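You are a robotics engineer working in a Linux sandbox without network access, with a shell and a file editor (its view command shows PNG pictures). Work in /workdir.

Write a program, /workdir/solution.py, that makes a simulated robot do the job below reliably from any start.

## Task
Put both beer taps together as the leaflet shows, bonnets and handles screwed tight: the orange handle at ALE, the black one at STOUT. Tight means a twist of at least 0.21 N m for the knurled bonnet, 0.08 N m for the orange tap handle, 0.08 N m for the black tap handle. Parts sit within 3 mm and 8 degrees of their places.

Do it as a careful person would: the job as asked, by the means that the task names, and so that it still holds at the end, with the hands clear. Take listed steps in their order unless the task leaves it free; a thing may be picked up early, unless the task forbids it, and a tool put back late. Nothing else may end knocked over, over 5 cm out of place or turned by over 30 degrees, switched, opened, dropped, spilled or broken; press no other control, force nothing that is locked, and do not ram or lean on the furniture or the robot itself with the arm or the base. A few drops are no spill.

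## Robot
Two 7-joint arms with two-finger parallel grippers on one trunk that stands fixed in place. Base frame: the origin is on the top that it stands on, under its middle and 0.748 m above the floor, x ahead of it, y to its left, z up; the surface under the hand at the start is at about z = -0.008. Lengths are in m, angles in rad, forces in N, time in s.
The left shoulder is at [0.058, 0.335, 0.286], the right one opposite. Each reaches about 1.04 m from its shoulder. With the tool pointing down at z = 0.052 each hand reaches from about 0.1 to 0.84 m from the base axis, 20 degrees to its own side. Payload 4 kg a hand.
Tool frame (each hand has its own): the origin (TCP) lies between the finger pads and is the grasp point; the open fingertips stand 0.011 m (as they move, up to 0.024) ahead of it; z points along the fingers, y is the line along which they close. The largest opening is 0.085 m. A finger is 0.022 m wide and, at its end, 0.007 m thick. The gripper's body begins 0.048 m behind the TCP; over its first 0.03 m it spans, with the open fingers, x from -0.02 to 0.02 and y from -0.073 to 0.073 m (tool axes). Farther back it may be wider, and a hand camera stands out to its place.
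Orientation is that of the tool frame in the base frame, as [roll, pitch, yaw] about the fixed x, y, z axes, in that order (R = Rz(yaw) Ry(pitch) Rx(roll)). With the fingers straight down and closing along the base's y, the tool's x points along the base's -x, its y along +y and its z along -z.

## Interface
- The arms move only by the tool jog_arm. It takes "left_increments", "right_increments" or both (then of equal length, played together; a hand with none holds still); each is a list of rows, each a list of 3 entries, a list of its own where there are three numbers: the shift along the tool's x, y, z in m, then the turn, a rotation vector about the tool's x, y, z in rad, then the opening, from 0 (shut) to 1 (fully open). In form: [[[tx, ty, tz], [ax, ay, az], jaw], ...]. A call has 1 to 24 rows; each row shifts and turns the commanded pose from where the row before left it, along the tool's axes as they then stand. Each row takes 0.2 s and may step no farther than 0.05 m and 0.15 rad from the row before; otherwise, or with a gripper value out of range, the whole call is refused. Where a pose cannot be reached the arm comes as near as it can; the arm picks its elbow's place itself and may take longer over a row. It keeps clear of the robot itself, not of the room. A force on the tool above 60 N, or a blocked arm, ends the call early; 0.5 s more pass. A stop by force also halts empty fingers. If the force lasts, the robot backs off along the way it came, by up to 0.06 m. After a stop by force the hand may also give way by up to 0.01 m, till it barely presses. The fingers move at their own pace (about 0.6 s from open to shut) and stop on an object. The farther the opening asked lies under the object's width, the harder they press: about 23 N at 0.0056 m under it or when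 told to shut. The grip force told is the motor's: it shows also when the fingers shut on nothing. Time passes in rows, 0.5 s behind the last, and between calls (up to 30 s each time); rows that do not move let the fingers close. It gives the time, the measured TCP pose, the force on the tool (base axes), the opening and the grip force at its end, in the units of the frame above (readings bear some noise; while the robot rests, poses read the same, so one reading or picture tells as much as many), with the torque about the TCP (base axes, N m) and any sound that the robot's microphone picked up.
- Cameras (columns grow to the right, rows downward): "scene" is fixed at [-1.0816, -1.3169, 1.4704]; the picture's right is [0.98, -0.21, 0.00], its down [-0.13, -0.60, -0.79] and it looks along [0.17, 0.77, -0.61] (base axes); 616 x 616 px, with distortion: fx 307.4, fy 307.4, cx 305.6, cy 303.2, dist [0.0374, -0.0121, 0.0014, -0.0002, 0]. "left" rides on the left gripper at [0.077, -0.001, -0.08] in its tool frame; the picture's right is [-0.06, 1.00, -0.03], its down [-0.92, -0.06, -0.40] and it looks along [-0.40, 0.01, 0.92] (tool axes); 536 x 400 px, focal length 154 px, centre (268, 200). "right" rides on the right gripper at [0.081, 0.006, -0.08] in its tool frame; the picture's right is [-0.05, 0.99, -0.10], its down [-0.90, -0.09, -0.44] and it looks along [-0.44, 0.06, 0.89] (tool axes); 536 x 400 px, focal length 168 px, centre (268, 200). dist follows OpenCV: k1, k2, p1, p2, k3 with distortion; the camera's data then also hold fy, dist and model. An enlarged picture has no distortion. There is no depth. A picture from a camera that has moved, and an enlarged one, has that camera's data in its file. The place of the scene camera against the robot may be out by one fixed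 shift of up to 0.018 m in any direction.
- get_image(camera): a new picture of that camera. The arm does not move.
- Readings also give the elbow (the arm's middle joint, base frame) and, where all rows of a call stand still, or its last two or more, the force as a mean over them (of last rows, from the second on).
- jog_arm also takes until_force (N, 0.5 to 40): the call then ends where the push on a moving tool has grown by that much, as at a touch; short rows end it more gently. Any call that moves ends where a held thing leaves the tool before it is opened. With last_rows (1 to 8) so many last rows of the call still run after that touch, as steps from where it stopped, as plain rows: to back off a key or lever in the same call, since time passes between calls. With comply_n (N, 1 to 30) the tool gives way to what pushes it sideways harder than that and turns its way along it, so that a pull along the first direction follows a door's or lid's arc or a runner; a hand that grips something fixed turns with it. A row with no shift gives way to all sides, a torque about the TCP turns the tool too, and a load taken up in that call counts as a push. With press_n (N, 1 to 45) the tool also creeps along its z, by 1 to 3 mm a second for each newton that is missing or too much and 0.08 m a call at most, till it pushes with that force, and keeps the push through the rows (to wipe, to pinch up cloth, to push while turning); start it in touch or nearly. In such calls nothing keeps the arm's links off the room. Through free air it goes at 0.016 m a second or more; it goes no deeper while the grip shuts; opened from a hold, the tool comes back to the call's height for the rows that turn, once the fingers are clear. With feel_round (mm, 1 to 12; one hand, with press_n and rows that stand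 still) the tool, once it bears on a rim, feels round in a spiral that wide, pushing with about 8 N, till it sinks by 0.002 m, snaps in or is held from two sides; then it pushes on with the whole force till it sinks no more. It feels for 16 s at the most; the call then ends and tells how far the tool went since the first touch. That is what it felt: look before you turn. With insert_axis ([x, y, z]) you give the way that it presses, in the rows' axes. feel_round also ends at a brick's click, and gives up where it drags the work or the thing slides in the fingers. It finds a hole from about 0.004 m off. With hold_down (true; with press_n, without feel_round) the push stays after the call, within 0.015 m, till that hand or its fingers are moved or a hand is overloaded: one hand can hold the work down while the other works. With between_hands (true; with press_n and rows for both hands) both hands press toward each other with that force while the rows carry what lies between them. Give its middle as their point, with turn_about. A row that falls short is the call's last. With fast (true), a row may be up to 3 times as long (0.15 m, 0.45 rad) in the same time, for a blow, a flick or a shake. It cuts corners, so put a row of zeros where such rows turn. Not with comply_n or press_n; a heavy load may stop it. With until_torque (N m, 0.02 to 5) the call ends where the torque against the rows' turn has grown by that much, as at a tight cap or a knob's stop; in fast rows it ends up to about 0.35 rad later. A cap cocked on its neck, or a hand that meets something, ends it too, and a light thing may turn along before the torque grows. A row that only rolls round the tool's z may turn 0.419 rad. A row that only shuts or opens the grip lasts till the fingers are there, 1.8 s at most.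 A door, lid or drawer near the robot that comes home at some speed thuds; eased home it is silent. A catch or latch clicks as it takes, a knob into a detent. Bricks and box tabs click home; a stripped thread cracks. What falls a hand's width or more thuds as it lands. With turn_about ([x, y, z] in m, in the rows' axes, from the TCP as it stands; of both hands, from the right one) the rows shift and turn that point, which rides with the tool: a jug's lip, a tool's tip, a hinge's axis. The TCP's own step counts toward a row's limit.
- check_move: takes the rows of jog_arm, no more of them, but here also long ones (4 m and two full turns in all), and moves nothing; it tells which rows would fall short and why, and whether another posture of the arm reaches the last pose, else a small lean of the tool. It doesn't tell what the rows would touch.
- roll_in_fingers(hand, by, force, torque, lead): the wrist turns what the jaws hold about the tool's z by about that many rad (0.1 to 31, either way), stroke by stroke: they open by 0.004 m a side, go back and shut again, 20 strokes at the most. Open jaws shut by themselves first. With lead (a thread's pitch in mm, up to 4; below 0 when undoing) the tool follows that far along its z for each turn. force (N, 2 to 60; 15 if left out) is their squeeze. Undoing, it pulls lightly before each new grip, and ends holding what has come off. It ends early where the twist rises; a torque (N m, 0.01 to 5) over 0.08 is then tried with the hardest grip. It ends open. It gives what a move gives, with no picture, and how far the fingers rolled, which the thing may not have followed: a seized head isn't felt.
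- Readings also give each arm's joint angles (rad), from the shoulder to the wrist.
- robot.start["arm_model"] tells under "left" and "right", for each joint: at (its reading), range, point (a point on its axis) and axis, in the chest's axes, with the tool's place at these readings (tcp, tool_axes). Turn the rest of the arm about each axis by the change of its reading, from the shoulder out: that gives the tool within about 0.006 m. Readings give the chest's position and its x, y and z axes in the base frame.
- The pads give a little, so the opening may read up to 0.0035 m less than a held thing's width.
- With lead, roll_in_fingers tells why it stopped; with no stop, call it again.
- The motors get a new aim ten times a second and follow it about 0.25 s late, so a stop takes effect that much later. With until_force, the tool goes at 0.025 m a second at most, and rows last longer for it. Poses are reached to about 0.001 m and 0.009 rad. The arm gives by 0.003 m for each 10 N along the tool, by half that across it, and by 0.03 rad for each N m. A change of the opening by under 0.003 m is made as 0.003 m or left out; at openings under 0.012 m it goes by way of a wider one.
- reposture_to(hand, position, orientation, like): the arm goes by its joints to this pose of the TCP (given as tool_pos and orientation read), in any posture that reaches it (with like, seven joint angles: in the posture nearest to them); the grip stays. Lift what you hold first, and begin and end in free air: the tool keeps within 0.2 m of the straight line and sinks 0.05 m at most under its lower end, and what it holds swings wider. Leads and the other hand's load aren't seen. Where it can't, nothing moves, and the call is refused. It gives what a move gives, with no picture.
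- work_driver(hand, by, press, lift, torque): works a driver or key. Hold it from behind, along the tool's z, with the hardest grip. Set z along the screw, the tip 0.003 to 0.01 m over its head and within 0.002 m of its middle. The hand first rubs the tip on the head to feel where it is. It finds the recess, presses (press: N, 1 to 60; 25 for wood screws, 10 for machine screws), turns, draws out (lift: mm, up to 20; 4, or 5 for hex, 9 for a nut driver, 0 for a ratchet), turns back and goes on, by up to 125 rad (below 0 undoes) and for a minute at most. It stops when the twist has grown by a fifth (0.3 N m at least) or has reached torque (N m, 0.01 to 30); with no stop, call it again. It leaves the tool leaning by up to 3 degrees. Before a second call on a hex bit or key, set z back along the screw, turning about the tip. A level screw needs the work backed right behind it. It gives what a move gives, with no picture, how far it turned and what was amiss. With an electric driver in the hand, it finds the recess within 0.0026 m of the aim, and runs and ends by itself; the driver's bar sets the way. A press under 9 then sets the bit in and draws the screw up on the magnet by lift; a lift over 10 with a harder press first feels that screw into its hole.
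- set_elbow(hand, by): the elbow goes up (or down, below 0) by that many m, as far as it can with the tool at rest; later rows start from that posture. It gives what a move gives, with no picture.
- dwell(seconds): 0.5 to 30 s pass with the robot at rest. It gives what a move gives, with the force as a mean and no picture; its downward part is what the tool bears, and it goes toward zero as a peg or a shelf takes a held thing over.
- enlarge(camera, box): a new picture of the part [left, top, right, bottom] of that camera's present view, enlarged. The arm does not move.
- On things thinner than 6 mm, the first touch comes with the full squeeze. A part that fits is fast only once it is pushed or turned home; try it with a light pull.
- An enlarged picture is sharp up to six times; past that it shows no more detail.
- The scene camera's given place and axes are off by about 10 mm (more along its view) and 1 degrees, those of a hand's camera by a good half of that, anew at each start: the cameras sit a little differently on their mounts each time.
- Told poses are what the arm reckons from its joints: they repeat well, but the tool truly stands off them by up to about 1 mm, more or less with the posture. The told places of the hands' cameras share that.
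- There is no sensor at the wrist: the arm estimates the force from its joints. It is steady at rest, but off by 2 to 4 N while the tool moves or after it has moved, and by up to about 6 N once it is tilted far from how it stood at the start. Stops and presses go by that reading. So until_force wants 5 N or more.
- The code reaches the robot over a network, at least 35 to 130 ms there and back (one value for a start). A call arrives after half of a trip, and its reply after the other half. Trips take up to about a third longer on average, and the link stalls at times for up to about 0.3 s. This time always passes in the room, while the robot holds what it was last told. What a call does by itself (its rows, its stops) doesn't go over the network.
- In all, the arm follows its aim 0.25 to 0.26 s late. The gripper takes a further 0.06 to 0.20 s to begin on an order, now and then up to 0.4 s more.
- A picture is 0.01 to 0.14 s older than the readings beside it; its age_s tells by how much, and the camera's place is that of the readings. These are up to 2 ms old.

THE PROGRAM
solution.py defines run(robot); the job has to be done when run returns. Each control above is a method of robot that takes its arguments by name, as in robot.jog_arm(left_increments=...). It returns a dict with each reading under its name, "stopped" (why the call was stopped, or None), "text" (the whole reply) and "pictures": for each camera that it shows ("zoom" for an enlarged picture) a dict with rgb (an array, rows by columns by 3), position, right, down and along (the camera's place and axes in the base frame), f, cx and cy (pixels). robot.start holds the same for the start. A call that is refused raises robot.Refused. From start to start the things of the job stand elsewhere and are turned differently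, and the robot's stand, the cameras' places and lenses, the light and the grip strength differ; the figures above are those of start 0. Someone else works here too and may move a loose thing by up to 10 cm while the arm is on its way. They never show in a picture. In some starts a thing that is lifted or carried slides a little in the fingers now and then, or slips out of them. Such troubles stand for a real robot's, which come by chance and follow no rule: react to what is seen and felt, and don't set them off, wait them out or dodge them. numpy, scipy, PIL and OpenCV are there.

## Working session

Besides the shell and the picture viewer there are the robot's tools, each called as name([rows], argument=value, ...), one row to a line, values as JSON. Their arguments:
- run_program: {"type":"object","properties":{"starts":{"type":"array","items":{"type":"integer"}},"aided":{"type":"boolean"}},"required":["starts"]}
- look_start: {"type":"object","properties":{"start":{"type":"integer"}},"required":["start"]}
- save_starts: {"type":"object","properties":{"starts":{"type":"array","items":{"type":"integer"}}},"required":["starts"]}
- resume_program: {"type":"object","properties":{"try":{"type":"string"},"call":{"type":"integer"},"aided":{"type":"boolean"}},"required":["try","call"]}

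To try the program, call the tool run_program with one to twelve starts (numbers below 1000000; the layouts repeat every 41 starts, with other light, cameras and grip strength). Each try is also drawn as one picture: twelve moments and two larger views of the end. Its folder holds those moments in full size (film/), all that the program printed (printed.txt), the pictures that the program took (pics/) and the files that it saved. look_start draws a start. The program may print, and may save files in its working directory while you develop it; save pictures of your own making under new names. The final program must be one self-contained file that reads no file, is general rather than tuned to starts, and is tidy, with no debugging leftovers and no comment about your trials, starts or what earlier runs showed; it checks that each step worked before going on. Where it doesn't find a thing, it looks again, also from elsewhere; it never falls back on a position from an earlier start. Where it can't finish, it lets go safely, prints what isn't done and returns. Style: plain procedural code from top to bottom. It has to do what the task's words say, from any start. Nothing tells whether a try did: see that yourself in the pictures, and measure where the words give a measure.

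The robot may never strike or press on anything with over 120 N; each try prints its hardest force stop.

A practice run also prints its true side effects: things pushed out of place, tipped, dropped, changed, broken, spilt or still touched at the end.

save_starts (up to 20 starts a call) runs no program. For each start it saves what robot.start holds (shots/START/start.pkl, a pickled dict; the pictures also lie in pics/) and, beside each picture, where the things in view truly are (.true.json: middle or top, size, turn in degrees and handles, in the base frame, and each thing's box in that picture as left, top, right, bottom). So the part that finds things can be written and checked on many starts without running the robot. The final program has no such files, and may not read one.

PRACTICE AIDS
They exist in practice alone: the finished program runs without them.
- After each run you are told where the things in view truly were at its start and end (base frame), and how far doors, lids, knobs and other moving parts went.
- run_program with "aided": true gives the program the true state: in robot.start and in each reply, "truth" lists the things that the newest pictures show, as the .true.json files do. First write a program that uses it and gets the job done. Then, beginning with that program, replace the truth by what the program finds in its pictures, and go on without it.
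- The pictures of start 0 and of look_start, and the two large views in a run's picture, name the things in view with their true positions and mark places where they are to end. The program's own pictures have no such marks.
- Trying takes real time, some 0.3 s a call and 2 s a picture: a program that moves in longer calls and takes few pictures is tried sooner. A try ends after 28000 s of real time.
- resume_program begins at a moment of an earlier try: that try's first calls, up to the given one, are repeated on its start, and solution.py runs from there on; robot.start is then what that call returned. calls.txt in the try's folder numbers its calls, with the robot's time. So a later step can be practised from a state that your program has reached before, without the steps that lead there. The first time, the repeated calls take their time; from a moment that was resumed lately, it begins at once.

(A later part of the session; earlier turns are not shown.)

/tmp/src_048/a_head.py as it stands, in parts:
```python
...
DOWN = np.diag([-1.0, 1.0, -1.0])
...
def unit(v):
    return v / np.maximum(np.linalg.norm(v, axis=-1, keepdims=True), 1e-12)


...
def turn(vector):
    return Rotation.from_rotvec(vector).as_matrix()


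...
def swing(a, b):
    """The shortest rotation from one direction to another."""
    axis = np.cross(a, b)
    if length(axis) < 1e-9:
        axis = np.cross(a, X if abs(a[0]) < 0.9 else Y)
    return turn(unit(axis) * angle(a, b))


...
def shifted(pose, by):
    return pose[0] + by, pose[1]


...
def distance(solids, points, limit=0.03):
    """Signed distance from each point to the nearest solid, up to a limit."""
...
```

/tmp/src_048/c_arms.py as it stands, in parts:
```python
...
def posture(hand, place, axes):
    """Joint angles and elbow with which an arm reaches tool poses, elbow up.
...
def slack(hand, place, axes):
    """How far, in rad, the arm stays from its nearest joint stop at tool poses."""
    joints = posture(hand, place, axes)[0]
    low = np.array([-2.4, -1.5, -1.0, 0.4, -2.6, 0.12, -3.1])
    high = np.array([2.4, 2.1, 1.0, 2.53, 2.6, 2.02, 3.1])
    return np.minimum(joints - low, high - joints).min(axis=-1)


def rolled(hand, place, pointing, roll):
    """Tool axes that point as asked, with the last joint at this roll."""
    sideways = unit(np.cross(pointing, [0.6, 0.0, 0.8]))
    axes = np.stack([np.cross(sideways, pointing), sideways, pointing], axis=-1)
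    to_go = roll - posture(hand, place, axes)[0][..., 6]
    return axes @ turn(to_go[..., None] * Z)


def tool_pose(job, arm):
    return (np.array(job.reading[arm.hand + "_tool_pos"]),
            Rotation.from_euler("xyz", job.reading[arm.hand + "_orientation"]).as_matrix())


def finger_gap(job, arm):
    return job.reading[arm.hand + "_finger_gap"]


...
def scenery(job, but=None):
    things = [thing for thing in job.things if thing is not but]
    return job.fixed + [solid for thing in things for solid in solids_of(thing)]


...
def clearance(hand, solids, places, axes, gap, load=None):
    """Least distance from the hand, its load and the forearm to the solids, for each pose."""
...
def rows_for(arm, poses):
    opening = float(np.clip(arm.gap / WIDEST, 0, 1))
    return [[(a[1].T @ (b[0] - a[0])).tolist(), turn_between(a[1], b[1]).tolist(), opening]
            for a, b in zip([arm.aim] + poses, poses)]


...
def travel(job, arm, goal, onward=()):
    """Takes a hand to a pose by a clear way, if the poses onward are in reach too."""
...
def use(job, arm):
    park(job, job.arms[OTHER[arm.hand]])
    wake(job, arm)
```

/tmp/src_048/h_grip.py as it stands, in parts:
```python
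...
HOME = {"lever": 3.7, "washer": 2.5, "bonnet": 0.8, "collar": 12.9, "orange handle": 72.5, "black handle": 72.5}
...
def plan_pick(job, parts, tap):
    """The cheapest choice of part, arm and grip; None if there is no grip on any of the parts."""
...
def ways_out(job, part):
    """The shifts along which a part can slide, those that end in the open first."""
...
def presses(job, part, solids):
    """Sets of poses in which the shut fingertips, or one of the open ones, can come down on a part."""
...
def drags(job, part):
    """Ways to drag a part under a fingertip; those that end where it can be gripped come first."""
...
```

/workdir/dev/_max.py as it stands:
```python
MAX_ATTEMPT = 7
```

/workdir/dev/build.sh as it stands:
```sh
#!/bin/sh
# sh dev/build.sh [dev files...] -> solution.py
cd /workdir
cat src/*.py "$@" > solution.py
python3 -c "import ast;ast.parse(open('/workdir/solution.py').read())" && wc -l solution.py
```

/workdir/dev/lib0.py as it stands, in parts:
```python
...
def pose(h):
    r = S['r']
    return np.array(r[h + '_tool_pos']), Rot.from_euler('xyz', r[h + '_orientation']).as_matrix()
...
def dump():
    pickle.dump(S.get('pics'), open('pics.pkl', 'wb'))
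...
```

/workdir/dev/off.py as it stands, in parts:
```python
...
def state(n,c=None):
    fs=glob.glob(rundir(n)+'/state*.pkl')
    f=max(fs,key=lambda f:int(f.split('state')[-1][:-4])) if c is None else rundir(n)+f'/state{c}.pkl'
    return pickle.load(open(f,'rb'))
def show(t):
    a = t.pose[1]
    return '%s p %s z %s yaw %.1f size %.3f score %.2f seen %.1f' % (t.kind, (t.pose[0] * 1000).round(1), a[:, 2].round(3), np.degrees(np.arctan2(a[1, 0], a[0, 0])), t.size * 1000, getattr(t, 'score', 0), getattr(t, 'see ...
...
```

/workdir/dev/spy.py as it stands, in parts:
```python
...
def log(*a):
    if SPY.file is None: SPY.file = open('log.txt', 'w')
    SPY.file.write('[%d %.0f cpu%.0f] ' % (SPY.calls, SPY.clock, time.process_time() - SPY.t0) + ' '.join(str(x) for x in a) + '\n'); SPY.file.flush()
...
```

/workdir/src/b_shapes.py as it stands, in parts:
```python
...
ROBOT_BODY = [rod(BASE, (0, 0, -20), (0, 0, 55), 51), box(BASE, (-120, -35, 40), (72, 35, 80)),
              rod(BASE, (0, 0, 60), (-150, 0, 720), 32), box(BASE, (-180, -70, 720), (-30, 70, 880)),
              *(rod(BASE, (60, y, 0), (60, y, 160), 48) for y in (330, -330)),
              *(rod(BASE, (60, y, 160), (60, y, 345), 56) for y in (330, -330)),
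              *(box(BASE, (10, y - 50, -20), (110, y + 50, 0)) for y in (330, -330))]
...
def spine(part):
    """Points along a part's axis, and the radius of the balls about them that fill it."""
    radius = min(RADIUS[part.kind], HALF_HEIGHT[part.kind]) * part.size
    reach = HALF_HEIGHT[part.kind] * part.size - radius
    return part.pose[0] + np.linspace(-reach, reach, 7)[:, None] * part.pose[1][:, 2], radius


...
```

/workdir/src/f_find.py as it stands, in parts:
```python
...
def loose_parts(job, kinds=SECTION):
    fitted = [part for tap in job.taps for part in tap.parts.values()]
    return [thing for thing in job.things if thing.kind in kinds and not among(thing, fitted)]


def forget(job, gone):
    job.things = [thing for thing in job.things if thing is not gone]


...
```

```bash
cd /workdir && cat > /tmp/q14.py <<'E'
import sys; sys.path.insert(0,'/workdir/dev')
from off import *
job=state('050_start207',107)
for t in job.things: print(show(t))
print(job.table, job.stand.pose[0])
h=loose_parts(job,['orange handle'])[0]
for kind in ('lever','washer','bonnet','collar'):
    for p in loose_parts(job,[kind]): forget(job,p)
ax=np.array([np.cos(np.radians(-84)),np.sin(np.radians(-84)),0.04]);ax=unit(ax)
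h.pose=(np.array([.116,-.321,.009]),swing(Z,ax))
print(show(h), distance(job.fixed,spine(h)[0])*1000)
t=time.time();print(plan_pick(job,[h],None),time.time()-t)
print([ (s*1000).round() for s in ways_out(job,h)])
rest=Record(**vars(job));forget(rest,h);solids=scenery(rest)+job.keep_out[:2]
for one in presses(job,h,solids): print(one.arm.hand,one.gap,len(one.places), one.axes[:1,:,2])
for d in islice(drags(job,h),12): print(d.arm.hand,d.gap,(d.pose[0]*1000).round(),d.pose[1][:,2].round(2),d.pose[1][:,0].round(2),d.way.round(2),(d.shift*1000).round(),posture(d.arm.hand,*d.pose)[0].round(2))
E
python3 /tmp/q14.py; python3 dev/near.py 048_start207 116 -321 9 90 574 606 4
```

```text
board p [ 359.9 -273.5   15.7] z [-0.  0.  1.] yaw -110.3 size 1.013 score 1.26 seen 3.9
board p [242.9 278.8  15.7] z [ 0. -0.  1.] yaw -81.4 size 1.013 score 1.41 seen 3.4
orange handle p [ 327.7 -377.9   21. ] z [ 0.185 -0.963 -0.195] yaw 11.1 size 1.013 score 0.61 seen 3.2
black handle p [415.5 149.1   7.5] z [ 0.588 -0.808  0.042] yaw 36.1 size 1.013 score 0.60 seen 4.4
lever p [265.9 328.8  33.7] z [-0.002 -0.008  1.   ] yaw 8.6 size 1.013 score 0.68 seen 2.5
lever p [ 404.6 -241.8   33. ] z [-0.003  0.011  1.   ] yaw -20.3 size 1.013 score 0.59 seen 2.5
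washer p [204.  329.7  24.7] z [ 0.018 -0.006  1.   ] yaw 8.6 size 1.013 score 0.86 seen 3.8
washer p [ 350.9 -210.8   25.2] z [0.001 0.003 1.   ] yaw -20.3 size 1.013 score 0.80 seen 4.0
collar p [ 166.5 -196.9    0.7] z [0.014 0.016 1.   ] yaw -0.0 size 1.013 score 0.78 seen 3.8
collar p [338.  189.8  -0.3] z [-0.005  0.043  0.999] yaw 0.0 size 1.013 score 0.75 seen 4.5
bonnet p [ 174.9 -279.3    5.8] z [ 0.009 -0.014  1.   ] yaw -0.0 size 1.013 score 0.66 seen 3.5
bonnet p [231.3 241.3  23.7] z [-0.021  0.019  1.   ] yaw -0.0 size 1.013 score 0.55 seen 3.1
-0.0026829072950163785 [ 0.2263 -0.0165  0.0024]
orange handle p [ 116. -321.    9.] z [ 0.104 -0.994  0.04 ] yaw 5.8 size 1.013 score 0.61 seen 3.2 [ 7.642   8.5764  9.6482  8.7186  9.5316 13.2561 14.6631]
None 0.5401453971862793
[array([55., 95.,  0.]), array([95., 55.,  0.]), array([  0., 110.,   0.]), array([ 95., -55.,   0.]), array([ 55., -95.,   0.]), array([50.,  0.,  0.]), array([43., 25.,  0.]), array([ 43., -25.,   0.]), array([25., 43.,  0.]), array([110.,   0.,   0.]), array([25.,  0.,  0.]), array([22., 12.,  0.]), array([ 22., -13.,   0.]), array([ 25., -43.,   0.]), array([13., 22.,  0.]), array([  -0., -110.,    0.]), array([ 0., 50.,  0.]), array([ 13., -22.,   0.]), array([ 0., 25.,  0.]), array([ -0., -25.,   0.]), array([ -0., -50.,   0.])]
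right 0 458 [[-0.968   0.0463 -0.2466]]
right 0 413 [[-0.9558  0.0113 -0.2939]]
left 0 437 [[-0.8527 -0.4496 -0.2661]]
left 0 437 [[-0.8527 -0.4496 -0.2661]]
right 0.08 157 [[-0.8929 -0.4041 -0.1985]]
right 0.08 210 [[-0.896  -0.396  -0.2008]]
left 0.08 124 [[-0.8929 -0.4041 -0.1985]]
left 0.08 135 [[-0.896  -0.396  -0.2008]]
right 0.08 76 [[-0.9237 -0.13   -0.3605]]
right 0.08 117 [[-0.8776 -0.4265 -0.2188]]
left 0.08 249 [[-0.9273 -0.2762 -0.2525]]
left 0.08 233 [[-0.9273 -0.2762 -0.2525]]
right 0 [ 136. -317.   38.] [-0.95  0.07 -0.3 ] [-0.11  0.84  0.53] [0. 0. 1.] [55. 95.  0.] [ 0.02  1.18  0.    2.02  0.05  1.2  -2.17]
right 0 [ 127. -305.   39.] [-0.11 -0.87 -0.49] [ 0.95 -0.23  0.19] [0. 0. 1.] [95. 55.  0.] [-1.24  1.04  0.    2.27 -0.23  0.9   1.84]
right 0 [ 137. -319.   37.] [-0.97  0.05 -0.25] [-0.14  0.72  0.68] [0. 0. 1.] [  0. 110.   0.] [ 0.01  1.23  0.    1.98  0.04  1.26 -2.35]
right 0 [ 129. -304.   37.] [-0.18 -0.9  -0.39] [ 0.96 -0.26  0.13] [0. 0. 1.] [ 95. -55.   0.] [-1.18  1.12  0.    2.18 -0.21  1.01  1.75]
right 0 [ 137. -319.   37.] [-0.97  0.05 -0.25] [-0.14  0.72  0.68] [0. 0. 1.] [ 55. -95.   0.] [ 0.01  1.23  0.    1.98  0.04  1.26 -2.35]
right 0 [ 129. -304.   37.] [-0.18 -0.9  -0.39] [ 0.96 -0.26  0.13] [0. 0. 1.] [50.  0.  0.] [-1.18  1.12  0.    2.18 -0.21  1.01  1.75]
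right 0 [ 129. -304.   37.] [-0.18 -0.9  -0.39] [ 0.96 -0.26  0.13] [0. 0. 1.] [43. 25.  0.] [-1.18  1.12  0.    2.18 -0.21  1.01  1.75]
right 0 [ 136. -317.   38.] [-0.95  0.07 -0.3 ] [-0.11  0.84  0.53] [0. 0. 1.] [ 43. -25.   0.] [ 0.02  1.18  0.    2.02  0.05  1.2  -2.17]
right 0 [ 136. -317.   38.] [-0.96  0.01 -0.29] [-0.16  0.82  0.55] [0. 0. 1.] [25. 43.  0.] [-0.03  1.19  0.    2.01  0.04  1.21 -2.19]
right 0 [ 128. -305.   37.] [-0.18 -0.89 -0.43] [ 0.96 -0.26  0.14] [0. 0. 1.] [110.   0.   0.] [-1.18  1.09  0.    2.21 -0.21  0.97  1.76]
right 0 [ 137. -319.   37.] [-0.97  0.05 -0.25] [-0.14  0.72  0.68] [0. 0. 1.] [25.  0.  0.] [ 0.01  1.23  0.    1.98  0.04  1.26 -2.35]
right 0 [ 136. -319.   38.] [-0.96  0.07 -0.27] [-0.13  0.75  0.65] [0. 0. 1.] [22. 12.  0.] [ 0.03  1.2   0.    2.    0.05  1.23 -2.32]
```

View /workdir/v.png

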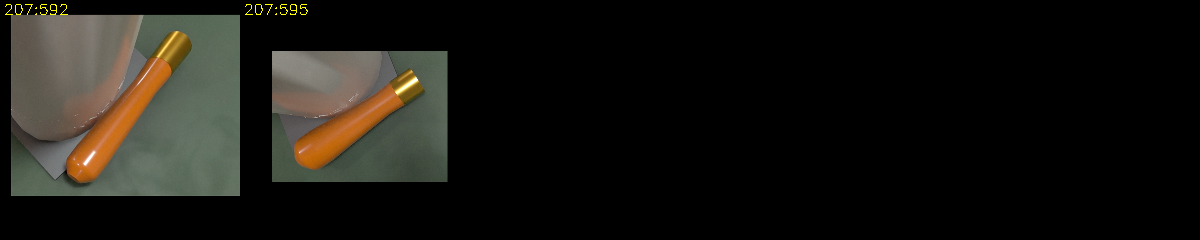

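```bash
cd /workdir && cat dev/spy.py dev/full.py dev/state.py dev/one.py dev/drop.py; cat src/i_fit.py src/y_job.py
```

```text
# ================= development harness
import pickle, time, traceback, sys
np.set_printoptions(precision=4, suppress=True, linewidth=200)
SPY = Record(calls=0, file=None, truth={}, views=[], job=None, t0=time.process_time(), clock=0)
def log(*a):
    if SPY.file is None: SPY.file = open('log.txt', 'w')
    SPY.file.write('[%d %.0f cpu%.0f] ' % (SPY.calls, SPY.clock, time.process_time() - SPY.t0) + ' '.join(str(x) for x in a) + '\n'); SPY.file.flush()
class Spy:
    def __init__(s, robot): s.r = robot; s.start = robot.start; s.Refused = robot.Refused
    def __getattr__(s, name):
        def call(**kw):
            SPY.calls += 1
            short = {k: (len(v) if 'increments' in k else np.round(v, 3).tolist() if isinstance(v, (list, float)) else v) for k, v in kw.items()}
            try: r = getattr(s.r, name)(**kw)
            except s.Refused as e:
                log('  REFUSED', name, short, e); raise
            SPY.clock = r.get('clock', SPY.clock)
            if 'truth' in r: SPY.last_truth = r['truth']
            if name == 'check_move':
                if 'fall short' in r['text']: log('  check', r['text'][:260].replace('\n', ' '))
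            elif name not in ('enlarge', 'get_image'):
                h = kw.get('hand') or ('left' if 'left_increments' in kw else 'right')
                extra = [l for l in r['text'].split('\n') if l and not l.startswith(('left', 'right', 'chest', 'clock'))]
                log('  .', name, short, 'p', r[h + '_tool_pos'], 'F', r[h + '_wrist_force'], 'M', r[h + '_moment'], 'gap', r[h + '_finger_gap'], r[h + '_gripper_force'], 'el%.0f' % (100 * length(posture(h, np.array(r[h + '_tool_pos']), Rotation.from_euler('xyz', r[h + '_orientation']).as_matrix())[1] - r[h + '_elbow'])), '|', ' '.join(extra)[:400])
            return r
        return call
_make_view = make_view
def make_view(picture, lens, blockers):
    v = _make_view(picture, lens, blockers); v.call = SPY.calls
    SPY.views.append(dict(call=SPY.calls, f=v.f, centre=v.centre, tool=v.tool, lens=lens, blockers=blockers, truth=getattr(SPY, 'last_truth', None)))
    return v
def checkpoint(job, name=''):
    def strip(x, memo):
        if id(x) in memo: return memo[id(x)]
        if isinstance(x, Record):
            y = memo[id(x)] = Record()
            for k, v in vars(x).items():
                if k not in ('robot', 'image', 'rgb', 'first_views'): setattr(y, k, strip(v, memo))
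            return y
        if isinstance(x, (list, tuple)): return type(x)(strip(v, memo) for v in x)
        if isinstance(x, dict): return {k: strip(v, memo) for k, v in x.items() if k != 'pictures'}
        return x
    pickle.dump(strip(job, {}), open('state%d.pkl' % SPY.calls, 'wb')); log('CHECKPOINT', SPY.calls, name)
def show(t):
    a = t.pose[1]
    return '%s p %s z %s yaw %.1f size %.3f score %.2f seen %.1f' % (t.kind, (t.pose[0] * 1000).round(1), a[:, 2].round(3), np.degrees(np.arctan2(a[1, 0], a[0, 0])), t.size * 1000, getattr(t, 'score', 0), getattr(t, 'seen', 0))
def truths(*names):
    return [(t['name'], t['centre'], t.get('yaw'), t.get('tilt')) for t in getattr(SPY, 'last_truth', []) if any(n in t['name'] for n in names)]
_run = run
def run(robot):
    robot = Spy(robot)
    try:
        if 'STATE' in globals():
            import base64
            import zlib
            STATE_CALL, job = min([(c, pickle.loads(zlib.decompress(base64.b64decode(s)))) for c, s in STATE], key=lambda p: sum(length(np.subtract(p[1].reading[h + '_tool_pos'], robot.start[h + '_tool_pos'])) for h in HANDS))
            job.robot = robot; vars(job).setdefault('empty_places', []); SPY.calls = STATE_CALL
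        else:
            job = new_job(robot); SPY.views.clear()
        SPY.job = job
        test(job)
    except Exception:
        log(traceback.format_exc()); print(traceback.format_exc().splitlines()[-1])
    pickle.dump(SPY.views, open('views.pkl', 'wb'))
    if SPY.job: checkpoint(SPY.job, 'end')
def brief(x):
    if isinstance(x, Record):
        if hasattr(x, 'arms'): return ''
        if hasattr(x, 'hand'): return x.hand
        if hasattr(x, 'parts'): return x.name
        if hasattr(x, 'kind'): return '<' + show(x) + '>'
        if hasattr(x, 'way'): return '<grip p %s z %s gap %.0f cost %.2f>' % ((x.pose[0] * 1000).round(0), x.pose[1][:, 2].round(2), x.gap * 1000, getattr(x, 'cost', 0))
        if hasattr(x, 'grip'): return '%s %s %s' % (x.arm.hand, brief(x.part), brief(x.grip))
        return ''
    if isinstance(x, list): return '[%d]' % len(x)
    return str(x).replace('\n', '')
def traced(name, after=None, args=True):
    f = globals()[name]
    def g(*a, **k):
        r = f(*a, **k)
        log('>', name, ' '.join(brief(x) for x in a) if args else '', '->', brief(r), after(r, *a) if after else '')
        return r
    globals()[name] = g
_fit = fit
def fit(*a, **k):
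    r = _fit(*a, **k)
    who = sys._getframe(1).f_code.co_name
    if who in ('grasp', 'line_up', 'see_load'):
        ax = a[1][0].tool[1]
        log('   fit', who, r.kind, 'moved', ((r.pose[0] - a[0].pose[0]) @ ax * 1000).round(1), 'turn', np.degrees(np.cross(a[0].pose[1][:, 2], r.pose[1][:, 2]) @ ax).round(1), 'score %.2f seen %.2f' % (r.score, r.seen))
    return r
_fit_about = fit_about
def fit_about(thing, step, *how):
    r = _fit_about(thing, step, *how)
    if sys._getframe(1).f_code.co_name == 'see_mouth':
        log('   fit line_up', r.kind, 'moved', ((r.pose[0] - thing.pose[0]) @ how[0][0].tool[1] * 1000).round(1), 'score %.2f seen %.2f' % (r.score, r.seen), 'WEAK' * int(r.score < 0.33))
    return r
def the_map(job): return ''.join('\n      ' + show(t) for t in job.things)
traced('plan_pick', args=False); traced('inspect'); traced('grasp', args=False); traced('pick', args=False); traced('hand_over'); traced('lay_down'); traced('tidy_up'); traced('set_aside'); traced('drag_out')
traced('put_on');traced('lower');traced('fit_load', lambda r, p, v: 'moved %s turn %.0f' % (((r.pose[0] - p.pose[0]) @ v.tool[1] * 1000).round(1), np.degrees(angle(r.pose[1][:, 2], p.pose[1][:, 2]))) + (' SLID' if length(r.pose[0] - p.pose[0]) > 0.002 or r.score < 0.45 else ''), args=False); traced('find_slot', lambda r, job, arm, tap: arm.load and '%.1f' % (1000 * rise(tap, carried(job, arm))))
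traced('line_up', lambda r, job, arm, tap, aside: arm.load and (brief(arm.load), 'rise %.1f' % (1000 * rise(tap, carried(job, arm)))))
traced('see_on_tap', lambda r, job, arm, tap, kind: r and 'rise %.1f off %s' % (1000 * rise(tap, r), ((r.pose[0] - tap.pose[0])[:2] * 1000).round(1)))
traced('tighten', lambda *a: _borne()); traced('roll_part', lambda r, job, *a: job.reading.get('fingers rolled')); traced('calibrate_camera', lambda r, *a: r and r.misfit, args=False); traced('find_parts', lambda r, job, st: the_map(job))
_travel = travel
def travel(job, arm, goal, onward=()):
    r = _travel(job, arm, goal, onward)
    if not r: log('> NO TRAVEL', sys._getframe(1).f_code.co_name, arm.hand, arm.aim[0], goal[0], goal[1][:, 2])
    return r
_jog = jog
BORNE = []
def jog(job, arm, poses, **k):
    m, f = job.reading[arm.hand + '_moment'][2], job.reading[arm.hand + '_gripper_force']
    r = _jog(job, arm, poses, **k)
    if sys._getframe(1).f_code.co_name == 'roll' and arm.gap and f > 5: BORNE.append(round(m - job.reading[arm.hand + '_moment'][2], 2)); SPY.grip = f
    if r and 'as was asked' not in r: log('> STOP', sys._getframe(1).f_code.co_name, sys._getframe(2).f_code.co_name, r)
    return r
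def _borne(*a):
    o = '%s grip %.0f' % (BORNE, getattr(SPY, 'grip', 0)); BORNE.clear(); return o
_install = install
def install(job, tap, kind):
    if kind in tap.parts: return True
    checkpoint(job, 'INSTALL %s %s' % (tap.name, kind))
    return _install(job, tap, kind)
_fetch = fetch
def fetch(job, tap, kind, attempt):
    if attempt > globals().get('MAX_ATTEMPT', 9): raise RuntimeError('too many attempts')
    return _fetch(job, tap, kind, attempt)
def test(job):
    if job.taps or learn_bench(job): assemble(job)
    stand_clear(job); report(job)
import sys,base64,glob,zlib
# state.py run call [run call ...] -> dev/_state.py ; the spy picks the state whose tool poses match robot.start
a=sys.argv[1:];S=[]
for r,c in zip(a[::2],a[1::2]):
    d=glob.glob(f'/workdir/runs/{r}*')[0]
    S.append((int(c),base64.b64encode(zlib.compress(open(f'{d}/state{c}.pkl','rb').read())).decode()))
open('/workdir/dev/_state.py','w').write('\nSTATE=%r\n'%S)
_install1 = install
def install(job, tap, kind):
    return True if kind in tap.parts else _install1(job, tap, kind) and False
DROPPED = set(); RNG = None
_jog2 = jog
def jog(job, arm, poses, **k):
    global RNG
    if RNG is None: RNG = np.random.default_rng(int(1e6 * abs(job.arms['left'].lens.told[0][0])))
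    if sys._getframe(1).f_code.co_name == 'travel' and arm.load:
        key = sum(len(t.parts) for t in job.taps)
        if key not in DROPPED:
            DROPPED.add(key)
            if RNG.random() < 0.5:
                _jog2(job, arm, poses[:RNG.integers(1, len(poses) - 1)])
                arm.gap = arm.load.width + 0.006; _jog2(job, arm, [arm.aim] * 2)
                arm.gap = 0; _jog2(job, arm, [arm.aim] * 2)
                log('> DROP', arm.load.kind, arm.aim[0])
                return 'dropped'
    return _jog2(job, arm, poses, **k)
# ---------------------------------------------------------------- fitting parts on a tap

# The twist, in N m, that counts as tight, and the threads' pitch in mm.
TIGHT = {"bonnet": 0.21, "orange handle": 0.08, "black handle": 0.08}
PITCH = 1.5
SEATED = 2.8 * MM

# How far the stem reaches into a part before it meets the bore.
HOLLOW = {"bonnet": 12.5 * MM}


def end_of(part, way):
    return part.pose[0] + way * HALF_HEIGHT[part.kind] * part.size * part.pose[1][:, 2]


def rise(tap, part):
    """How far a part stands over its place on a tap."""
    return part.pose[0][2] - tap.pose[0][2] - HOME[part.kind] * tap.size


def top_of(thing):
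    return end_of(thing, 1) if thing.kind in SECTION else thing.pose[0]


def see_mouth(job, arm, tap, view):
    """The top of a tap's neck or stem, as it shows in a view beside the hand's load."""
    guides = [tap.parts[kind] for kind in ("lever", "bonnet") if kind in tap.parts] or [tap]
    mouth, shifts = top_of(guides[0]), []
    for guide in guides:
        found = fit_about(guide, 2 * MM, [view], 0.002, [0.002, 0.002, 0, 0.004, 0.004, 0, 0],
                          scenery(job, guide) + solids_of(carried(job, arm)))
        shift = (top_of(found) - mouth) * [1, 1, 0]
        if found.score > 0.33 and length(shift) < 4.5 * MM:
            shifts.append(shift)
    return mouth + np.mean(shifts or [0], axis=0)


def line_up(job, arm, tap, aside):
    """Holds a part's lower end just over the neck or stem, by a picture that shows both."""
    def over(mouth, height):
        middle = mouth + (height + HALF_HEIGHT[arm.load.kind] * job.size) * Z
        return compose((middle, heading), invert(arm.load.pose))

    top, heading = top_of(tap.parts.get("lever", tap)), heading_over(job, arm, tap, arm.load)
    if heading is None or not travel(job, arm, over(top, 0.035), [over(top, 0)]):
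        return False
    view = snap_at(job, arm, carried(job, arm), 0.03)
    if not still_holds(job, arm) or not see_load(job, arm, view):
        return False
    goal = over(see_mouth(job, arm, tap, view), 0.003)
    settle(job, arm, shifted(goal, goal[1] @ aside * [1, 1, 0]), end_of(arm.load, -1))
    return still_holds(job, arm)


def twist(job, arm, angles, **options):
    """Turns a hand clockwise about its load's upright axis, through these angles, as far as it has room."""
    middle, (place, axes) = compose(arm.aim, arm.load.pose)[0], arm.aim
    poses = [(middle + one @ (place - middle), one @ axes) for one in turn(-np.array(angles)[:, None] * Z)]
    room = clearance(arm.hand, scenery(job), *stacked(poses), finger_gap(job, arm))
    jog(job, arm, poses[:np.cumprod(room > 0).sum()], **options)


def find_slot(job, arm, tap):
    """Turns a lever to and fro under a light push. True once its tang has dropped into the slot."""
    way = -np.copysign(0.4, wrist_roll(job, arm))
    for by in (-0.4 * way, 0.8 * way, -1.2 * way) + (way,) * 9:
        if not still_holds(job, arm) or rise(tap, carried(job, arm)) > 0.016:
            return False
        if rise(tap, carried(job, arm)) < 5 * MM:
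            return True
        twist(job, arm, np.linspace(0, by, 12), press_n=5, insert_axis=(-Z @ arm.aim[1]).tolist())
    return False


def lower(job, arm, tap):
    """Lowers a lined-up part into the neck or over the stem. Lifts it again if it won't go."""
    def sink():
        depth = rise(tap, carried(job, arm)) + 1.5 * MM
        move(job, arm, shifted(arm.aim, -depth * Z), 0.002, until_force=6)

    start = tool_pose(job, arm)[0][2]
    sink()
    if still_holds(job, arm) and start - tool_pose(job, arm)[0][2] > 7 * MM + HOLLOW.get(arm.load.kind, 0):
        if arm.load.kind != "lever" or rise(tap, carried(job, arm)) < SEATED:
            return True
        if find_slot(job, arm, tap):
            sink()
            return True
    move(job, arm, shifted(arm.aim, (start + 0.02 - arm.aim[0][2]) * Z), 0.006)
    return False


def put_on(job, arm, tap):
    """Puts a part on a tap, trying a little aside if it catches, and lets go. False if it didn't go on."""
    for x, y in ((0, 0), (0, 0), (1, 0), (-1, 0), (0, 1), (0, -1), (2, 0), (-2, 0)):
        if not still_holds(job, arm) or not line_up(job, arm, tap, np.array([x, y, 0]) * MM):
            return False
        if lower(job, arm, tap):
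            if arm.load.kind in TIGHT and angle(arm.aim[1][:, 2], -Z) < 0.1 and rise(tap, carried(job, arm)) < 0.009:
                start_thread(job, arm)
            let_go(job, arm)
            return True
    return False


def start_thread(job, arm):
    """One long turn of the wrist under a light push."""
    angles = np.arange(0, min(2.7 - wrist_roll(job, arm), 5.2), 0.22)
    if len(angles) > 1:
        twist(job, arm, angles, press_n=4, until_torque=0.25)


def see_on_tap(job, arm, tap, kind):
    """The part as it sits on a tap: home, higher up, or hanging on the stem's tip. None if it isn't there."""
    home = Record(kind=kind, size=job.size, pose=shifted(tap.pose, HOME[kind] * job.size * Z))
    standing_in = placed(home, shifted(home.pose, 0.006 * Z))
    upright = [shifted(home.pose, lift * Z) for lift in np.arange(0, 0.036, 0.005)]
    hanging = [(top_of(tap.parts["lever"]) - 0.0055 * Z, turn(tilt))
               for tilt in circle(0.58, 0, 16)[0] if kind == "bonnet"]
    for steep, poses, play in ((0.7, upright, 0.05), (0.4, upright + hanging, 0.2)):
        job.things.append(standing_in)
        views = close_views(job, arm, standing_in, steep, 0.025)
        forget(job, standing_in)
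        how = views, 0.003, [0.002, 0.002, 0.004, play, play, 0, 0], scenery(job)
        found = best_of(fit(placed(home, pose), *how) for pose in poses)
        if found.score < 0.5:
            found = fit_about(found, 1.5 * MM, *how)
        if found.score > LEAST_SCORE[kind] and rise(tap, found) > -3.5 * MM:
            return found
    return None


def grip_on_tap(job, arm, part):
    """Takes a part that sits on a tap from straight above, with the wrist wound back."""
    at, width, depth, _ = np.array(HOLDS[part.kind][0]) * job.size
    place = part.pose[0] + at * part.pose[1][:, 2] + (fingertip(width) - depth) * Z
    return any(grasp(job, arm, part, Record(pose=(place, rolled(arm.hand, place, -Z, roll)), width=width,
                                            gap=width + 0.012, way=Z)) for roll in (-2.6, -1.6, 0.0))


def roll_part(job, arm, by, torque):
    job.reading = job.robot.roll_in_fingers(hand=arm.hand, by=by, force=20, torque=torque,
                                            lead=float(np.copysign(PITCH, by)))
    arm.aim, arm.gap = tool_pose(job, arm), finger_gap(job, arm)
    return job.reading["stopped"]


def tighten(job, arm):
    """Turns a part against its seat in short pulls. Gives the twist that it has borne twice.

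    The twist is read at rest, as the drop in the wrist's moment when the fingers open.
    """
    def roll(*angles):
        jog(job, arm, [(arm.aim[0], arm.aim[1] @ turn(by * Z)) for by in angles])
        return job.reading[arm.hand + "_moment"][2]

    need, borne = TIGHT[arm.load.kind], [0]
    roll(*np.arange(0, min(0.5 - wrist_roll(job, arm), 0) - 0.1, -0.3))
    for pulls in range(22):
        arm.gap = 0
        held = roll(0, min(0.05 + need / 4 + 0.01 * pulls, 0.105))
        arm.gap = arm.load.width + 0.007
        borne = sorted(borne + [held - roll(0)])
        if borne[-2] > need + (0.04 if pulls < 12 else 0) or (pulls > 6 and borne[-1] < 0.6 * need):
            break
    return borne[-2]


def screw_home(job, arm, tap, part):
    """Screws a part down till it is tight, and sees that it is home; a cocked one is undone first."""
    kind, cocked = part.kind, False
    for attempt in range(4):
        job.things.append(part)
        gripped = grip_on_tap(job, arm, part)
        forget(job, part)
        borne = 0
        if gripped and cocked:
            roll_part(job, arm, -9, 0.4)
        elif gripped:
            start_thread(job, arm)
            if any(roll_part(job, arm, 10, TIGHT[kind] + 0.05) for _ in range(3)) or attempt:
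                borne = tighten(job, arm)
        if gripped:
            let_go(job, arm)
        part = see_on_tap(job, arm, tap, kind)
        if not part:
            return None
        part.borne, home = borne, rise(tap, part) < SEATED
        if home and borne > TIGHT[kind] * (0.7 if attempt else 1):
            return part
        cocked = borne > 0.7 * TIGHT[kind] and not home and attempt < 2
    job.things.append(part)
    tap.jammed = True
    return None


def install(job, tap, kind):
    """Fetches a part and fits it on a tap, again if need be, till it is seen to be home."""
    for attempt in range(12):
        arm = fetch(job, tap, kind, attempt)
        if not arm:
            continue
        went_on = put_on(job, arm, tap)
        place, part = arm.aim[0], None
        if went_on or not still_holds(job, arm):
            part = see_on_tap(job, arm, tap, kind)
        if part and kind in TIGHT and rise(tap, part) < 0.01:
            part = screw_home(job, arm, tap, part)
        if tap.jammed:
            return False
        if still_holds(job, arm):
            tidy_up(job, arm)
        elif not part:
            look_near(job, arm, place)
        else:
            job.things.append(part)
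            if rise(tap, part) < SEATED and angle(part.pose[1][:, 2], Z) < np.radians(7):
                tap.parts[kind] = part
                return True
    return False


# ---------------------------------------------------------------- the job

STEPS = ("lever", "washer", "bonnet", "collar", "handle")


def new_job(robot):
    job = Record(robot=robot, reading=robot.start, arms={}, things=[], fixed=list(ROBOT_BODY),
                 keep_out=[], taps=[], failed_grips=[], looked_under=[], empty_places=[], wanted=None)
    for hand in HANDS:
        arm = job.arms[hand] = Record(hand=hand, gap=WIDEST, load=None, parked=False)
        arm.aim = tool_pose(job, arm)
        picture = robot.start["pictures"][hand]
        told = compose(invert(arm.aim), camera_pose(picture))
        arm.lens = Record(told=told, pose=told, f=picture["f"],
                          frame=np.array(picture["rgb"].shape[1::-1], float))
    job.first_views = [view_of(job, arm, robot.start["pictures"][hand]) for hand, arm in job.arms.items()]
    return job


def assemble(job):
    """Follows the leaflet, each step on both taps, and stops at the first part that won't go on."""
    for step, tap in product(STEPS, job.taps):
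        if not install(job, tap, tap.handle if step == "handle" else step):
            return


def stand_clear(job):
    for arm in job.arms.values():
        if still_holds(job, arm):
            lay_down(job, arm)
        if not arm.parked and not travel(job, arm, ready_pose(arm)):
            move(job, arm, shifted(arm.aim, max(0.35 - arm.aim[0][2], 0) * Z), 0.02)


def report(job):
    if not job.taps:
        print("Not done: the stand with the taps was not found.")
    for tap in job.taps:
        left_out = ", ".join(STEPS[len(tap.parts):])
        print(f"Not done at {tap.name}: {left_out}." if left_out else f"{tap.name} is put together.")
        for kind, part in tap.parts.items():
            if kind in TIGHT:
                verdict = "is tight" if part.borne >= TIGHT[kind] else "may not be tight"
                print(f"  The {kind} {verdict}: it bore {part.borne:.2f} N m.")


def run(robot):
    job = new_job(robot)
    try:
        if learn_bench(job):
            assemble(job)
    except robot.Refused as refusal:
        print("The robot refused a move:", refusal)
    stand_clear(job)
    report(job)
```

```bash
cd /workdir && cat > /tmp/mk207.py <<'E'
import sys; sys.path.insert(0,'/workdir/dev')
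from off import *
import base64,zlib
job=state('050_start207',107)
for kind in ('lever','washer','bonnet','collar'):
    for p,tap in zip(loose_parts(job,[kind]),job.taps):
        p.pose=shifted(tap.pose,HOME[kind]*job.size*Z);tap.parts[kind]=p;p.borne=.3
h=loose_parts(job,['orange handle'])[0]
ax=unit(np.array([np.cos(np.radians(-84)),np.sin(np.radians(-84)),0.04]))
h.pose=(np.array([.116,-.321,.009]),swing(Z,ax))
S=[(578,base64.b64encode(zlib.compress(pickle.dumps(job))).decode())]
open('/workdir/dev/_state.py','w').write('\nSTATE=%r\n'%S)
E
python3 /tmp/mk207.py; cat > dev/fresh.py <<'E'
_test0 = test
def test(job):
    job.reading = job.robot.start
    for arm in job.arms.values():
        arm.aim = tool_pose(job, arm); arm.parked = arm.aim[0][2] > 0.65; arm.gap = finger_gap(job, arm)
    _test0(job)
E
echo "MAX_ATTEMPT=0" > dev/_max.py; sh dev/build.sh dev/spy.py dev/_state.py dev/full.py dev/fresh.py dev/one.py dev/_max.py
```

```text
2215 solution.py
```

resume_program(try="048_start207", call=578)

```text
start 207: the program ran to its end; ended at 955 s after 30 calls; force stops 0; side effects: none; picture: runs/051_start207/film.png
truly, at the start (base frame, m): tap lever middle [0.267, 0.329, 0.034], turned 99.0 degrees; bearing washer middle [0.205, 0.33, 0.025], turned -92.0 degrees; brass collar middle [0.338, 0.19, 0.002], turned -140.0 degrees; tap lever middle [0.405, -0.241, 0.034], turned 69.0 degrees; bearing washer middle [0.351, -0.21, 0.025], turned 66.0 degrees; brass collar middle [0.167, -0.195, 0.002], turned 90.0 degrees; knurled bonnet middle [0.232, 0.242, 0.023], turned 35.0 degrees; orange tap handle middle [0.328, -0.377, 0.018], turned -62.0 degrees; knurled bonnet middle [0.175, -0.278, 0.005], turned -141.0 degrees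; black tap handle middle [0.416, 0.15, 0.009], turned 126.0 degrees; tap leaflet middle [0.606, -0.128, 0.136], turned -101.0 degrees; drying board middle [0.36, -0.273, 0.012], turned -110.0 degrees; drying board middle [0.243, 0.279, 0.012], turned -81.0 degrees
truly, at the end (base frame, m): tap lever middle [0.289, -0.08, 0.092], turned 84.0 degrees; bearing washer middle [0.289, -0.081, 0.09], turned 43.0 degrees; brass collar middle [0.29, -0.081, 0.102], turned 166.0 degrees; knurled bonnet middle [0.299, 0.037, 0.088], turned 147.0 degrees; orange tap handle middle [0.116, -0.321, 0.009], turned -174.0 degrees; knurled bonnet middle [0.289, -0.081, 0.088], turned 15.0 degrees; black tap handle middle [0.416, 0.15, 0.009], turned 126.0 degrees; drying board middle [0.36, -0.273, 0.012], turned -110.0 degrees; tap leaflet middle [0.606, -0.128, 0.136], turned -101.0 degrees
RuntimeError: too many attempts
```

```bash
cd /workdir && cut -c1-330 runs/051_start207/log.txt | head -60
```

```text
[578 0 cpu1] CHECKPOINT 578 INSTALL ALE orange handle
[578 0 cpu1] > plan_pick  -> None 
[580 929 cpu1]   . jog_arm {'right_increments': 5} p [0.1895, -0.4449, 0.1154] F [-0.2, 0.1, 0.7] M [-0.06, 0.0, 0.12] gap 0.0 25.6 el3 | 
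[583 932 cpu2]   . jog_arm {'right_increments': 10} p [0.2028, -0.2515, 0.1063] F [0.1, -2.9, 0.4] M [0.39, -0.09, -0.01] gap 0.0 25.0 el1 | 
[584 932 cpu2] > inspect  right <orange handle p [ 115.8 -321.9    9.8] z [ 0.196 -0.98   0.042] yaw 11.0 size 1.013 score 0.61 seen 3.2> -> True 
[584 932 cpu2] > plan_pick  -> None 
[584 932 cpu3] > plan_pick  -> None 
[584 932 cpu8] > plan_pick  -> left <orange handle p [ 170.8 -226.6    9.8] z [ 0.196 -0.98   0.042] yaw 11.0 size 1.013 score 0.61 seen 3.2> <grip p [ 168. -214.   26.] z [ 0.01 -0.04 -1.  ] gap 35 cost 0.38> 
[585 932 cpu9]   check right hand would fall short: row 15 (row 15: the arm would meet the robot's body; short by 0.047 m and 0.0 rad; another posture of the arm reaches the last pose)
[586 932 cpu9]   check right hand would fall short: row 15 (row 15: the arm would meet the robot's body; short by 0.049 m and 0.0 rad; another posture of the arm reaches the last pose)
[587 932 cpu9]   check right hand would fall short: row 15 (row 15: the arm would meet the robot's body; short by 0.048 m and 0.0 rad; another posture of the arm reaches the last pose)
[587 932 cpu9] > NO TRAVEL drag_out right [ 0.2027 -0.2513  0.1065] [ 0.1361 -0.3193  0.0932] [-0.953   0.1023 -0.2852]
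[587 932 cpu10] > plan_pick  -> left <orange handle p [ 211.  -266.9    9.8] z [ 0.196 -0.98   0.042] yaw 11.0 size 1.013 score 0.61 seen 3.2> <grip p [ 209. -254.   26.] z [ 0.01 -0.04 -1.  ] gap 35 cost 0.38> 
[588 932 cpu11]   check right hand would fall short: row 11, 12 (row 11: the arm would meet the robot's body; short by 0.012 m and 0.0 rad; another posture of the arm reaches the last pose)
[589 932 cpu11]   check right hand would fall short: row 11, 12 (row 11: the arm would meet the robot's body; short by 0.012 m and 0.0 rad; another posture of the arm reaches the last pose)
[590 932 cpu11]   check right hand would fall short: row 11, 12 (row 11: the arm would meet the robot's body; short by 0.012 m and 0.0 rad; another posture of the arm reaches the last pose)
[590 932 cpu11] > NO TRAVEL drag_out right [ 0.2027 -0.2513  0.1065] [ 0.1258 -0.3352  0.1225] [-0.8929 -0.4041 -0.1985]
[590 932 cpu12] > plan_pick  -> left <orange handle p [ 115.8 -211.9    9.8] z [ 0.196 -0.98   0.042] yaw 11.0 size 1.013 score 0.61 seen 3.2> <grip p [ 113. -199.   26.] z [ 0.01 -0.04 -1.  ] gap 35 cost 1.01> 
[591 932 cpu13]   check right hand would fall short: row 16 (row 16: the arm would meet the robot's body; short by 0.02 m and 0.0 rad; another posture of the arm reaches the last pose)
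[592 932 cpu13]   check right hand would fall short: row 16 (row 16: the arm would meet the robot's body; short by 0.02 m and 0.0 rad; another posture of the arm reaches the last pose)
[593 932 cpu13]   check right hand would fall short: row 16, 17 (row 16: the arm would meet the robot's body; short by 0.006 m and 0.0 rad; another posture of the arm reaches the last pose)
[593 932 cpu13] > NO TRAVEL drag_out right [ 0.2027 -0.2513  0.1065] [ 0.1284 -0.305   0.0924] [-0.185  -0.9005 -0.3935]
[593 932 cpu13] > plan_pick  -> left <orange handle p [ 211.  -376.9    9.8] z [ 0.196 -0.98   0.042] yaw 11.0 size 1.013 score 0.61 seen 3.2> <grip p [ 209. -364.   26.] z [ 0.01 -0.04 -1.  ] gap 35 cost 0.59> 
[594 932 cpu15]   check right hand would fall short: row 16 (row 16: the arm would meet the robot's body; short by 0.043 m and 0.0 rad; another posture of the arm reaches the last pose)
[595 932 cpu15]   check right hand would fall short: row 16 (row 16: the arm would meet the robot's body; short by 0.04 m and 0.0 rad; another posture of the arm reaches the last pose)
[596 932 cpu15]   check right hand would fall short: row 16 (row 16: the arm would meet the robot's body; short by 0.021 m and 0.0 rad; another posture of the arm reaches the last pose)
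[596 932 cpu15] > NO TRAVEL drag_out right [ 0.2027 -0.2513  0.1065] [ 0.1278 -0.306   0.0938] [-0.1619 -0.8732 -0.4596]
[596 932 cpu15] > plan_pick  -> right <orange handle p [ 170.8 -417.2    9.8] z [ 0.196 -0.98   0.042] yaw 11.0 size 1.013 score 0.61 seen 3.2> <grip p [ 172. -425.   25.] z [-0.09  0.45 -0.89] gap 37 cost 3.52> 
[597 932 cpu16]   check right hand would fall short: row 16 (row 16: the arm would meet the robot's body; short by 0.02 m and 0.0 rad; another posture of the arm reaches the last pose)
[598 932 cpu16]   check right hand would fall short: row 16 (row 16: the arm would meet the robot's body; short by 0.02 m and 0.0 rad; another posture of the arm reaches the last pose)
[599 932 cpu16]   check right hand would fall short: row 16, 17 (row 16: the arm would meet the robot's body; short by 0.006 m and 0.0 rad; another posture of the arm reaches the last pose)
[599 932 cpu16] > NO TRAVEL drag_out right [ 0.2027 -0.2513  0.1065] [ 0.1284 -0.305   0.0924] [-0.185  -0.9005 -0.3935]
[599 932 cpu17] > plan_pick  -> left <orange handle p [ 165.8 -321.9    9.8] z [ 0.196 -0.98   0.042] yaw 11.0 size 1.013 score 0.61 seen 3.2> <grip p [ 168. -308.   28.] z [-0.25 -0.09 -0.97] gap 35 cost 1.44> 
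[600 932 cpu18]   check right hand would fall short: row 16 (row 16: the arm would meet the robot's body; short by 0.02 m and 0.0 rad; another posture of the arm reaches the last pose)
[601 932 cpu18]   check right hand would fall short: row 16 (row 16: the arm would meet the robot's body; short by 0.02 m and 0.0 rad; another posture of the arm reaches the last pose)
[602 932 cpu18]   check right hand would fall short: row 16, 17 (row 16: the arm would meet the robot's body; short by 0.006 m and 0.0 rad; another posture of the arm reaches the last pose)
[602 932 cpu18] > NO TRAVEL drag_out right [ 0.2027 -0.2513  0.1065] [ 0.1284 -0.305   0.0924] [-0.185  -0.9005 -0.3935]
[602 932 cpu19] > plan_pick  -> left <orange handle p [ 159.1 -296.9    9.8] z [ 0.196 -0.98   0.042] yaw 11.0 size 1.013 score 0.61 seen 3.2> <grip p [ 161. -283.   28.] z [-0.25 -0.09 -0.97] gap 35 cost 1.44> 
[603 932 cpu20]   check right hand would fall short: row 16 (row 16: the arm would meet the robot's body; short by 0.02 m and 0.0 rad; another posture of the arm reaches the last pose)
[604 932 cpu20]   check right hand would fall short: row 16 (row 16: the arm would meet the robot's body; short by 0.02 m and 0.0 rad; another posture of the arm reaches the last pose)
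[605 932 cpu20]   check right hand would fall short: row 16, 17 (row 16: the arm would meet the robot's body; short by 0.006 m and 0.0 rad; another posture of the arm reaches the last pose)
[605 932 cpu20] > NO TRAVEL drag_out right [ 0.2027 -0.2513  0.1065] [ 0.1284 -0.305   0.0924] [-0.185  -0.9005 -0.3935]
[605 932 cpu21] > plan_pick  -> left <orange handle p [ 159.1 -346.9    9.8] z [ 0.196 -0.98   0.042] yaw 11.0 size 1.013 score 0.61 seen 3.2> <grip p [ 161. -333.   28.] z [-0.25 -0.09 -0.97] gap 35 cost 1.43> 
[606 932 cpu22]   check right hand would fall short: row 16 (row 16: the arm would meet the robot's body; short by 0.02 m and 0.0 rad; another posture of the arm reaches the last pose)
[607 932 cpu22]   check right hand would fall short: row 16 (row 16: the arm would meet the robot's body; short by 0.02 m and 0.0 rad; another posture of the arm reaches the last pose)
[608 932 cpu22]   check right hand would fall short: row 16, 17 (row 16: the arm would meet the robot's body; short by 0.006 m and 0.0 rad; another posture of the arm reaches the last pose)
[608 932 cpu22] > NO TRAVEL drag_out right [ 0.2027 -0.2513  0.1065] [ 0.1284 -0.305   0.0924] [-0.185  -0.9005 -0.3935]
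[608 932 cpu22] > drag_out  <orange handle p [ 115.8 -321.9    9.8] z [ 0.196 -0.98   0.042] yaw 11.0 size 1.013 score 0.61 seen 3.2> 0 -> False 
[608 932 cpu23] > plan_pick  -> None 
[608 932 cpu23] > set_aside  [1] -> False 
[608 932 cpu24] > plan_pick  -> None 
[608 932 cpu24] Traceback (most recent call last):
  File "solution.py", line 2134, in run
    test(job)
    ~~~~^^^^^
  File "solution.py", line 2211, in test
    _test0(job)
    ~~~~~~^^^^^
  File "solution.py", line 2204, in test
    if job.taps or learn_bench(job): assemble(job)
```

```bash
cd /workdir && cat > dev/e20.py <<'E'
import re
def test(job):
    job.reading = job.robot.start
    for arm in job.arms.values():
        arm.aim = tool_pose(job, arm); arm.parked = arm.aim[0][2] > 0.65; arm.gap = finger_gap(job, arm)
    rng = np.random.default_rng(0); out = []
    for hand in ('right', 'left'):
        arm = job.arms[hand]; use(job, arm)
        place = np.array([0.27, -0.25, 0.16])
        log(travel(job, arm, (place, rolled(hand, place, -Z, 0.0))))
        n = 0
        while n < 220:
            b = rng.uniform(-1.2, 1.7); r = rng.uniform(0.06, 0.125)
            p = np.array([0.06 + r * np.cos(b), -0.33 + r * np.sin(b), rng.uniform(0.025, 0.045)])
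            w = rng.uniform(0, 2 * np.pi)
            ax = turn(rng.uniform(0, 1.2) * np.array([np.cos(w), np.sin(w), 0])) @ turn(rng.uniform(0, 2 * np.pi) * Z) @ DOWN
            gap = float(rng.choice([0, 0.035, 0.08]))
            if slack(hand, p, ax) < 0.1 or abs(posture(hand, p, ax)[0][6]) > 2.6: continue
            room = clearance(hand, ROBOT_BODY[4:8], p[None], ax[None], gap)[0]
            if room < 0.002 or room > 0.035: continue
            arm.gap = gap
            q = p + 0.08 * np.array([np.cos(b), np.sin(b), 0.2])
            text = job.robot.r.check_move(**{hand + '_increments': rows_for(arm, [(q, ax), (p, ax)])})['text']
            out.append((hand, p, ax, gap, room, text)); n += 1
        arm.gap = finger_gap(job, arm)
    pickle.dump(out, open('probe.pkl', 'wb'))
E
sh dev/build.sh dev/spy.py dev/_state.py dev/e20.py
```

```text
2166 solution.py
```

resume_program(try="048_start207", call=578)

```text
start 207: the program ran to its end; ended at 977 s after 448 calls; force stops 0; side effects: none; picture: runs/052_start207/film.png
truly, at the start (base frame, m): tap lever middle [0.267, 0.329, 0.034], turned 99.0 degrees; bearing washer middle [0.205, 0.33, 0.025], turned -92.0 degrees; brass collar middle [0.338, 0.19, 0.002], turned -140.0 degrees; tap lever middle [0.405, -0.241, 0.034], turned 69.0 degrees; bearing washer middle [0.351, -0.21, 0.025], turned 66.0 degrees; brass collar middle [0.167, -0.195, 0.002], turned 90.0 degrees; knurled bonnet middle [0.232, 0.242, 0.023], turned 35.0 degrees; orange tap handle middle [0.328, -0.377, 0.018], turned -62.0 degrees; knurled bonnet middle [0.175, -0.278, 0.005], turned -141.0 degrees; black tap handle middle [0.416, 0.15, 0.009], turned 126.0 degrees; tap leaflet middle [0.606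, -0.128, 0.136], turned -101.0 degrees; drying board middle [0.36, -0.273, 0.012], turned -110.0 degrees; drying board middle [0.243, 0.279, 0.012], turned -81.0 degrees
truly, at the end (base frame, m): knurled bonnet middle [0.299, 0.037, 0.088], turned 147.0 degrees; orange tap handle middle [0.116, -0.321, 0.009], turned -174.0 degrees; knurled bonnet middle [0.289, -0.081, 0.088], turned 15.0 degrees; black tap handle middle [0.416, 0.15, 0.009], turned 126.0 degrees; drying board middle [0.36, -0.273, 0.012], turned -110.0 degrees; tap leaflet middle [0.606, -0.128, 0.136], turned -101.0 degrees
```

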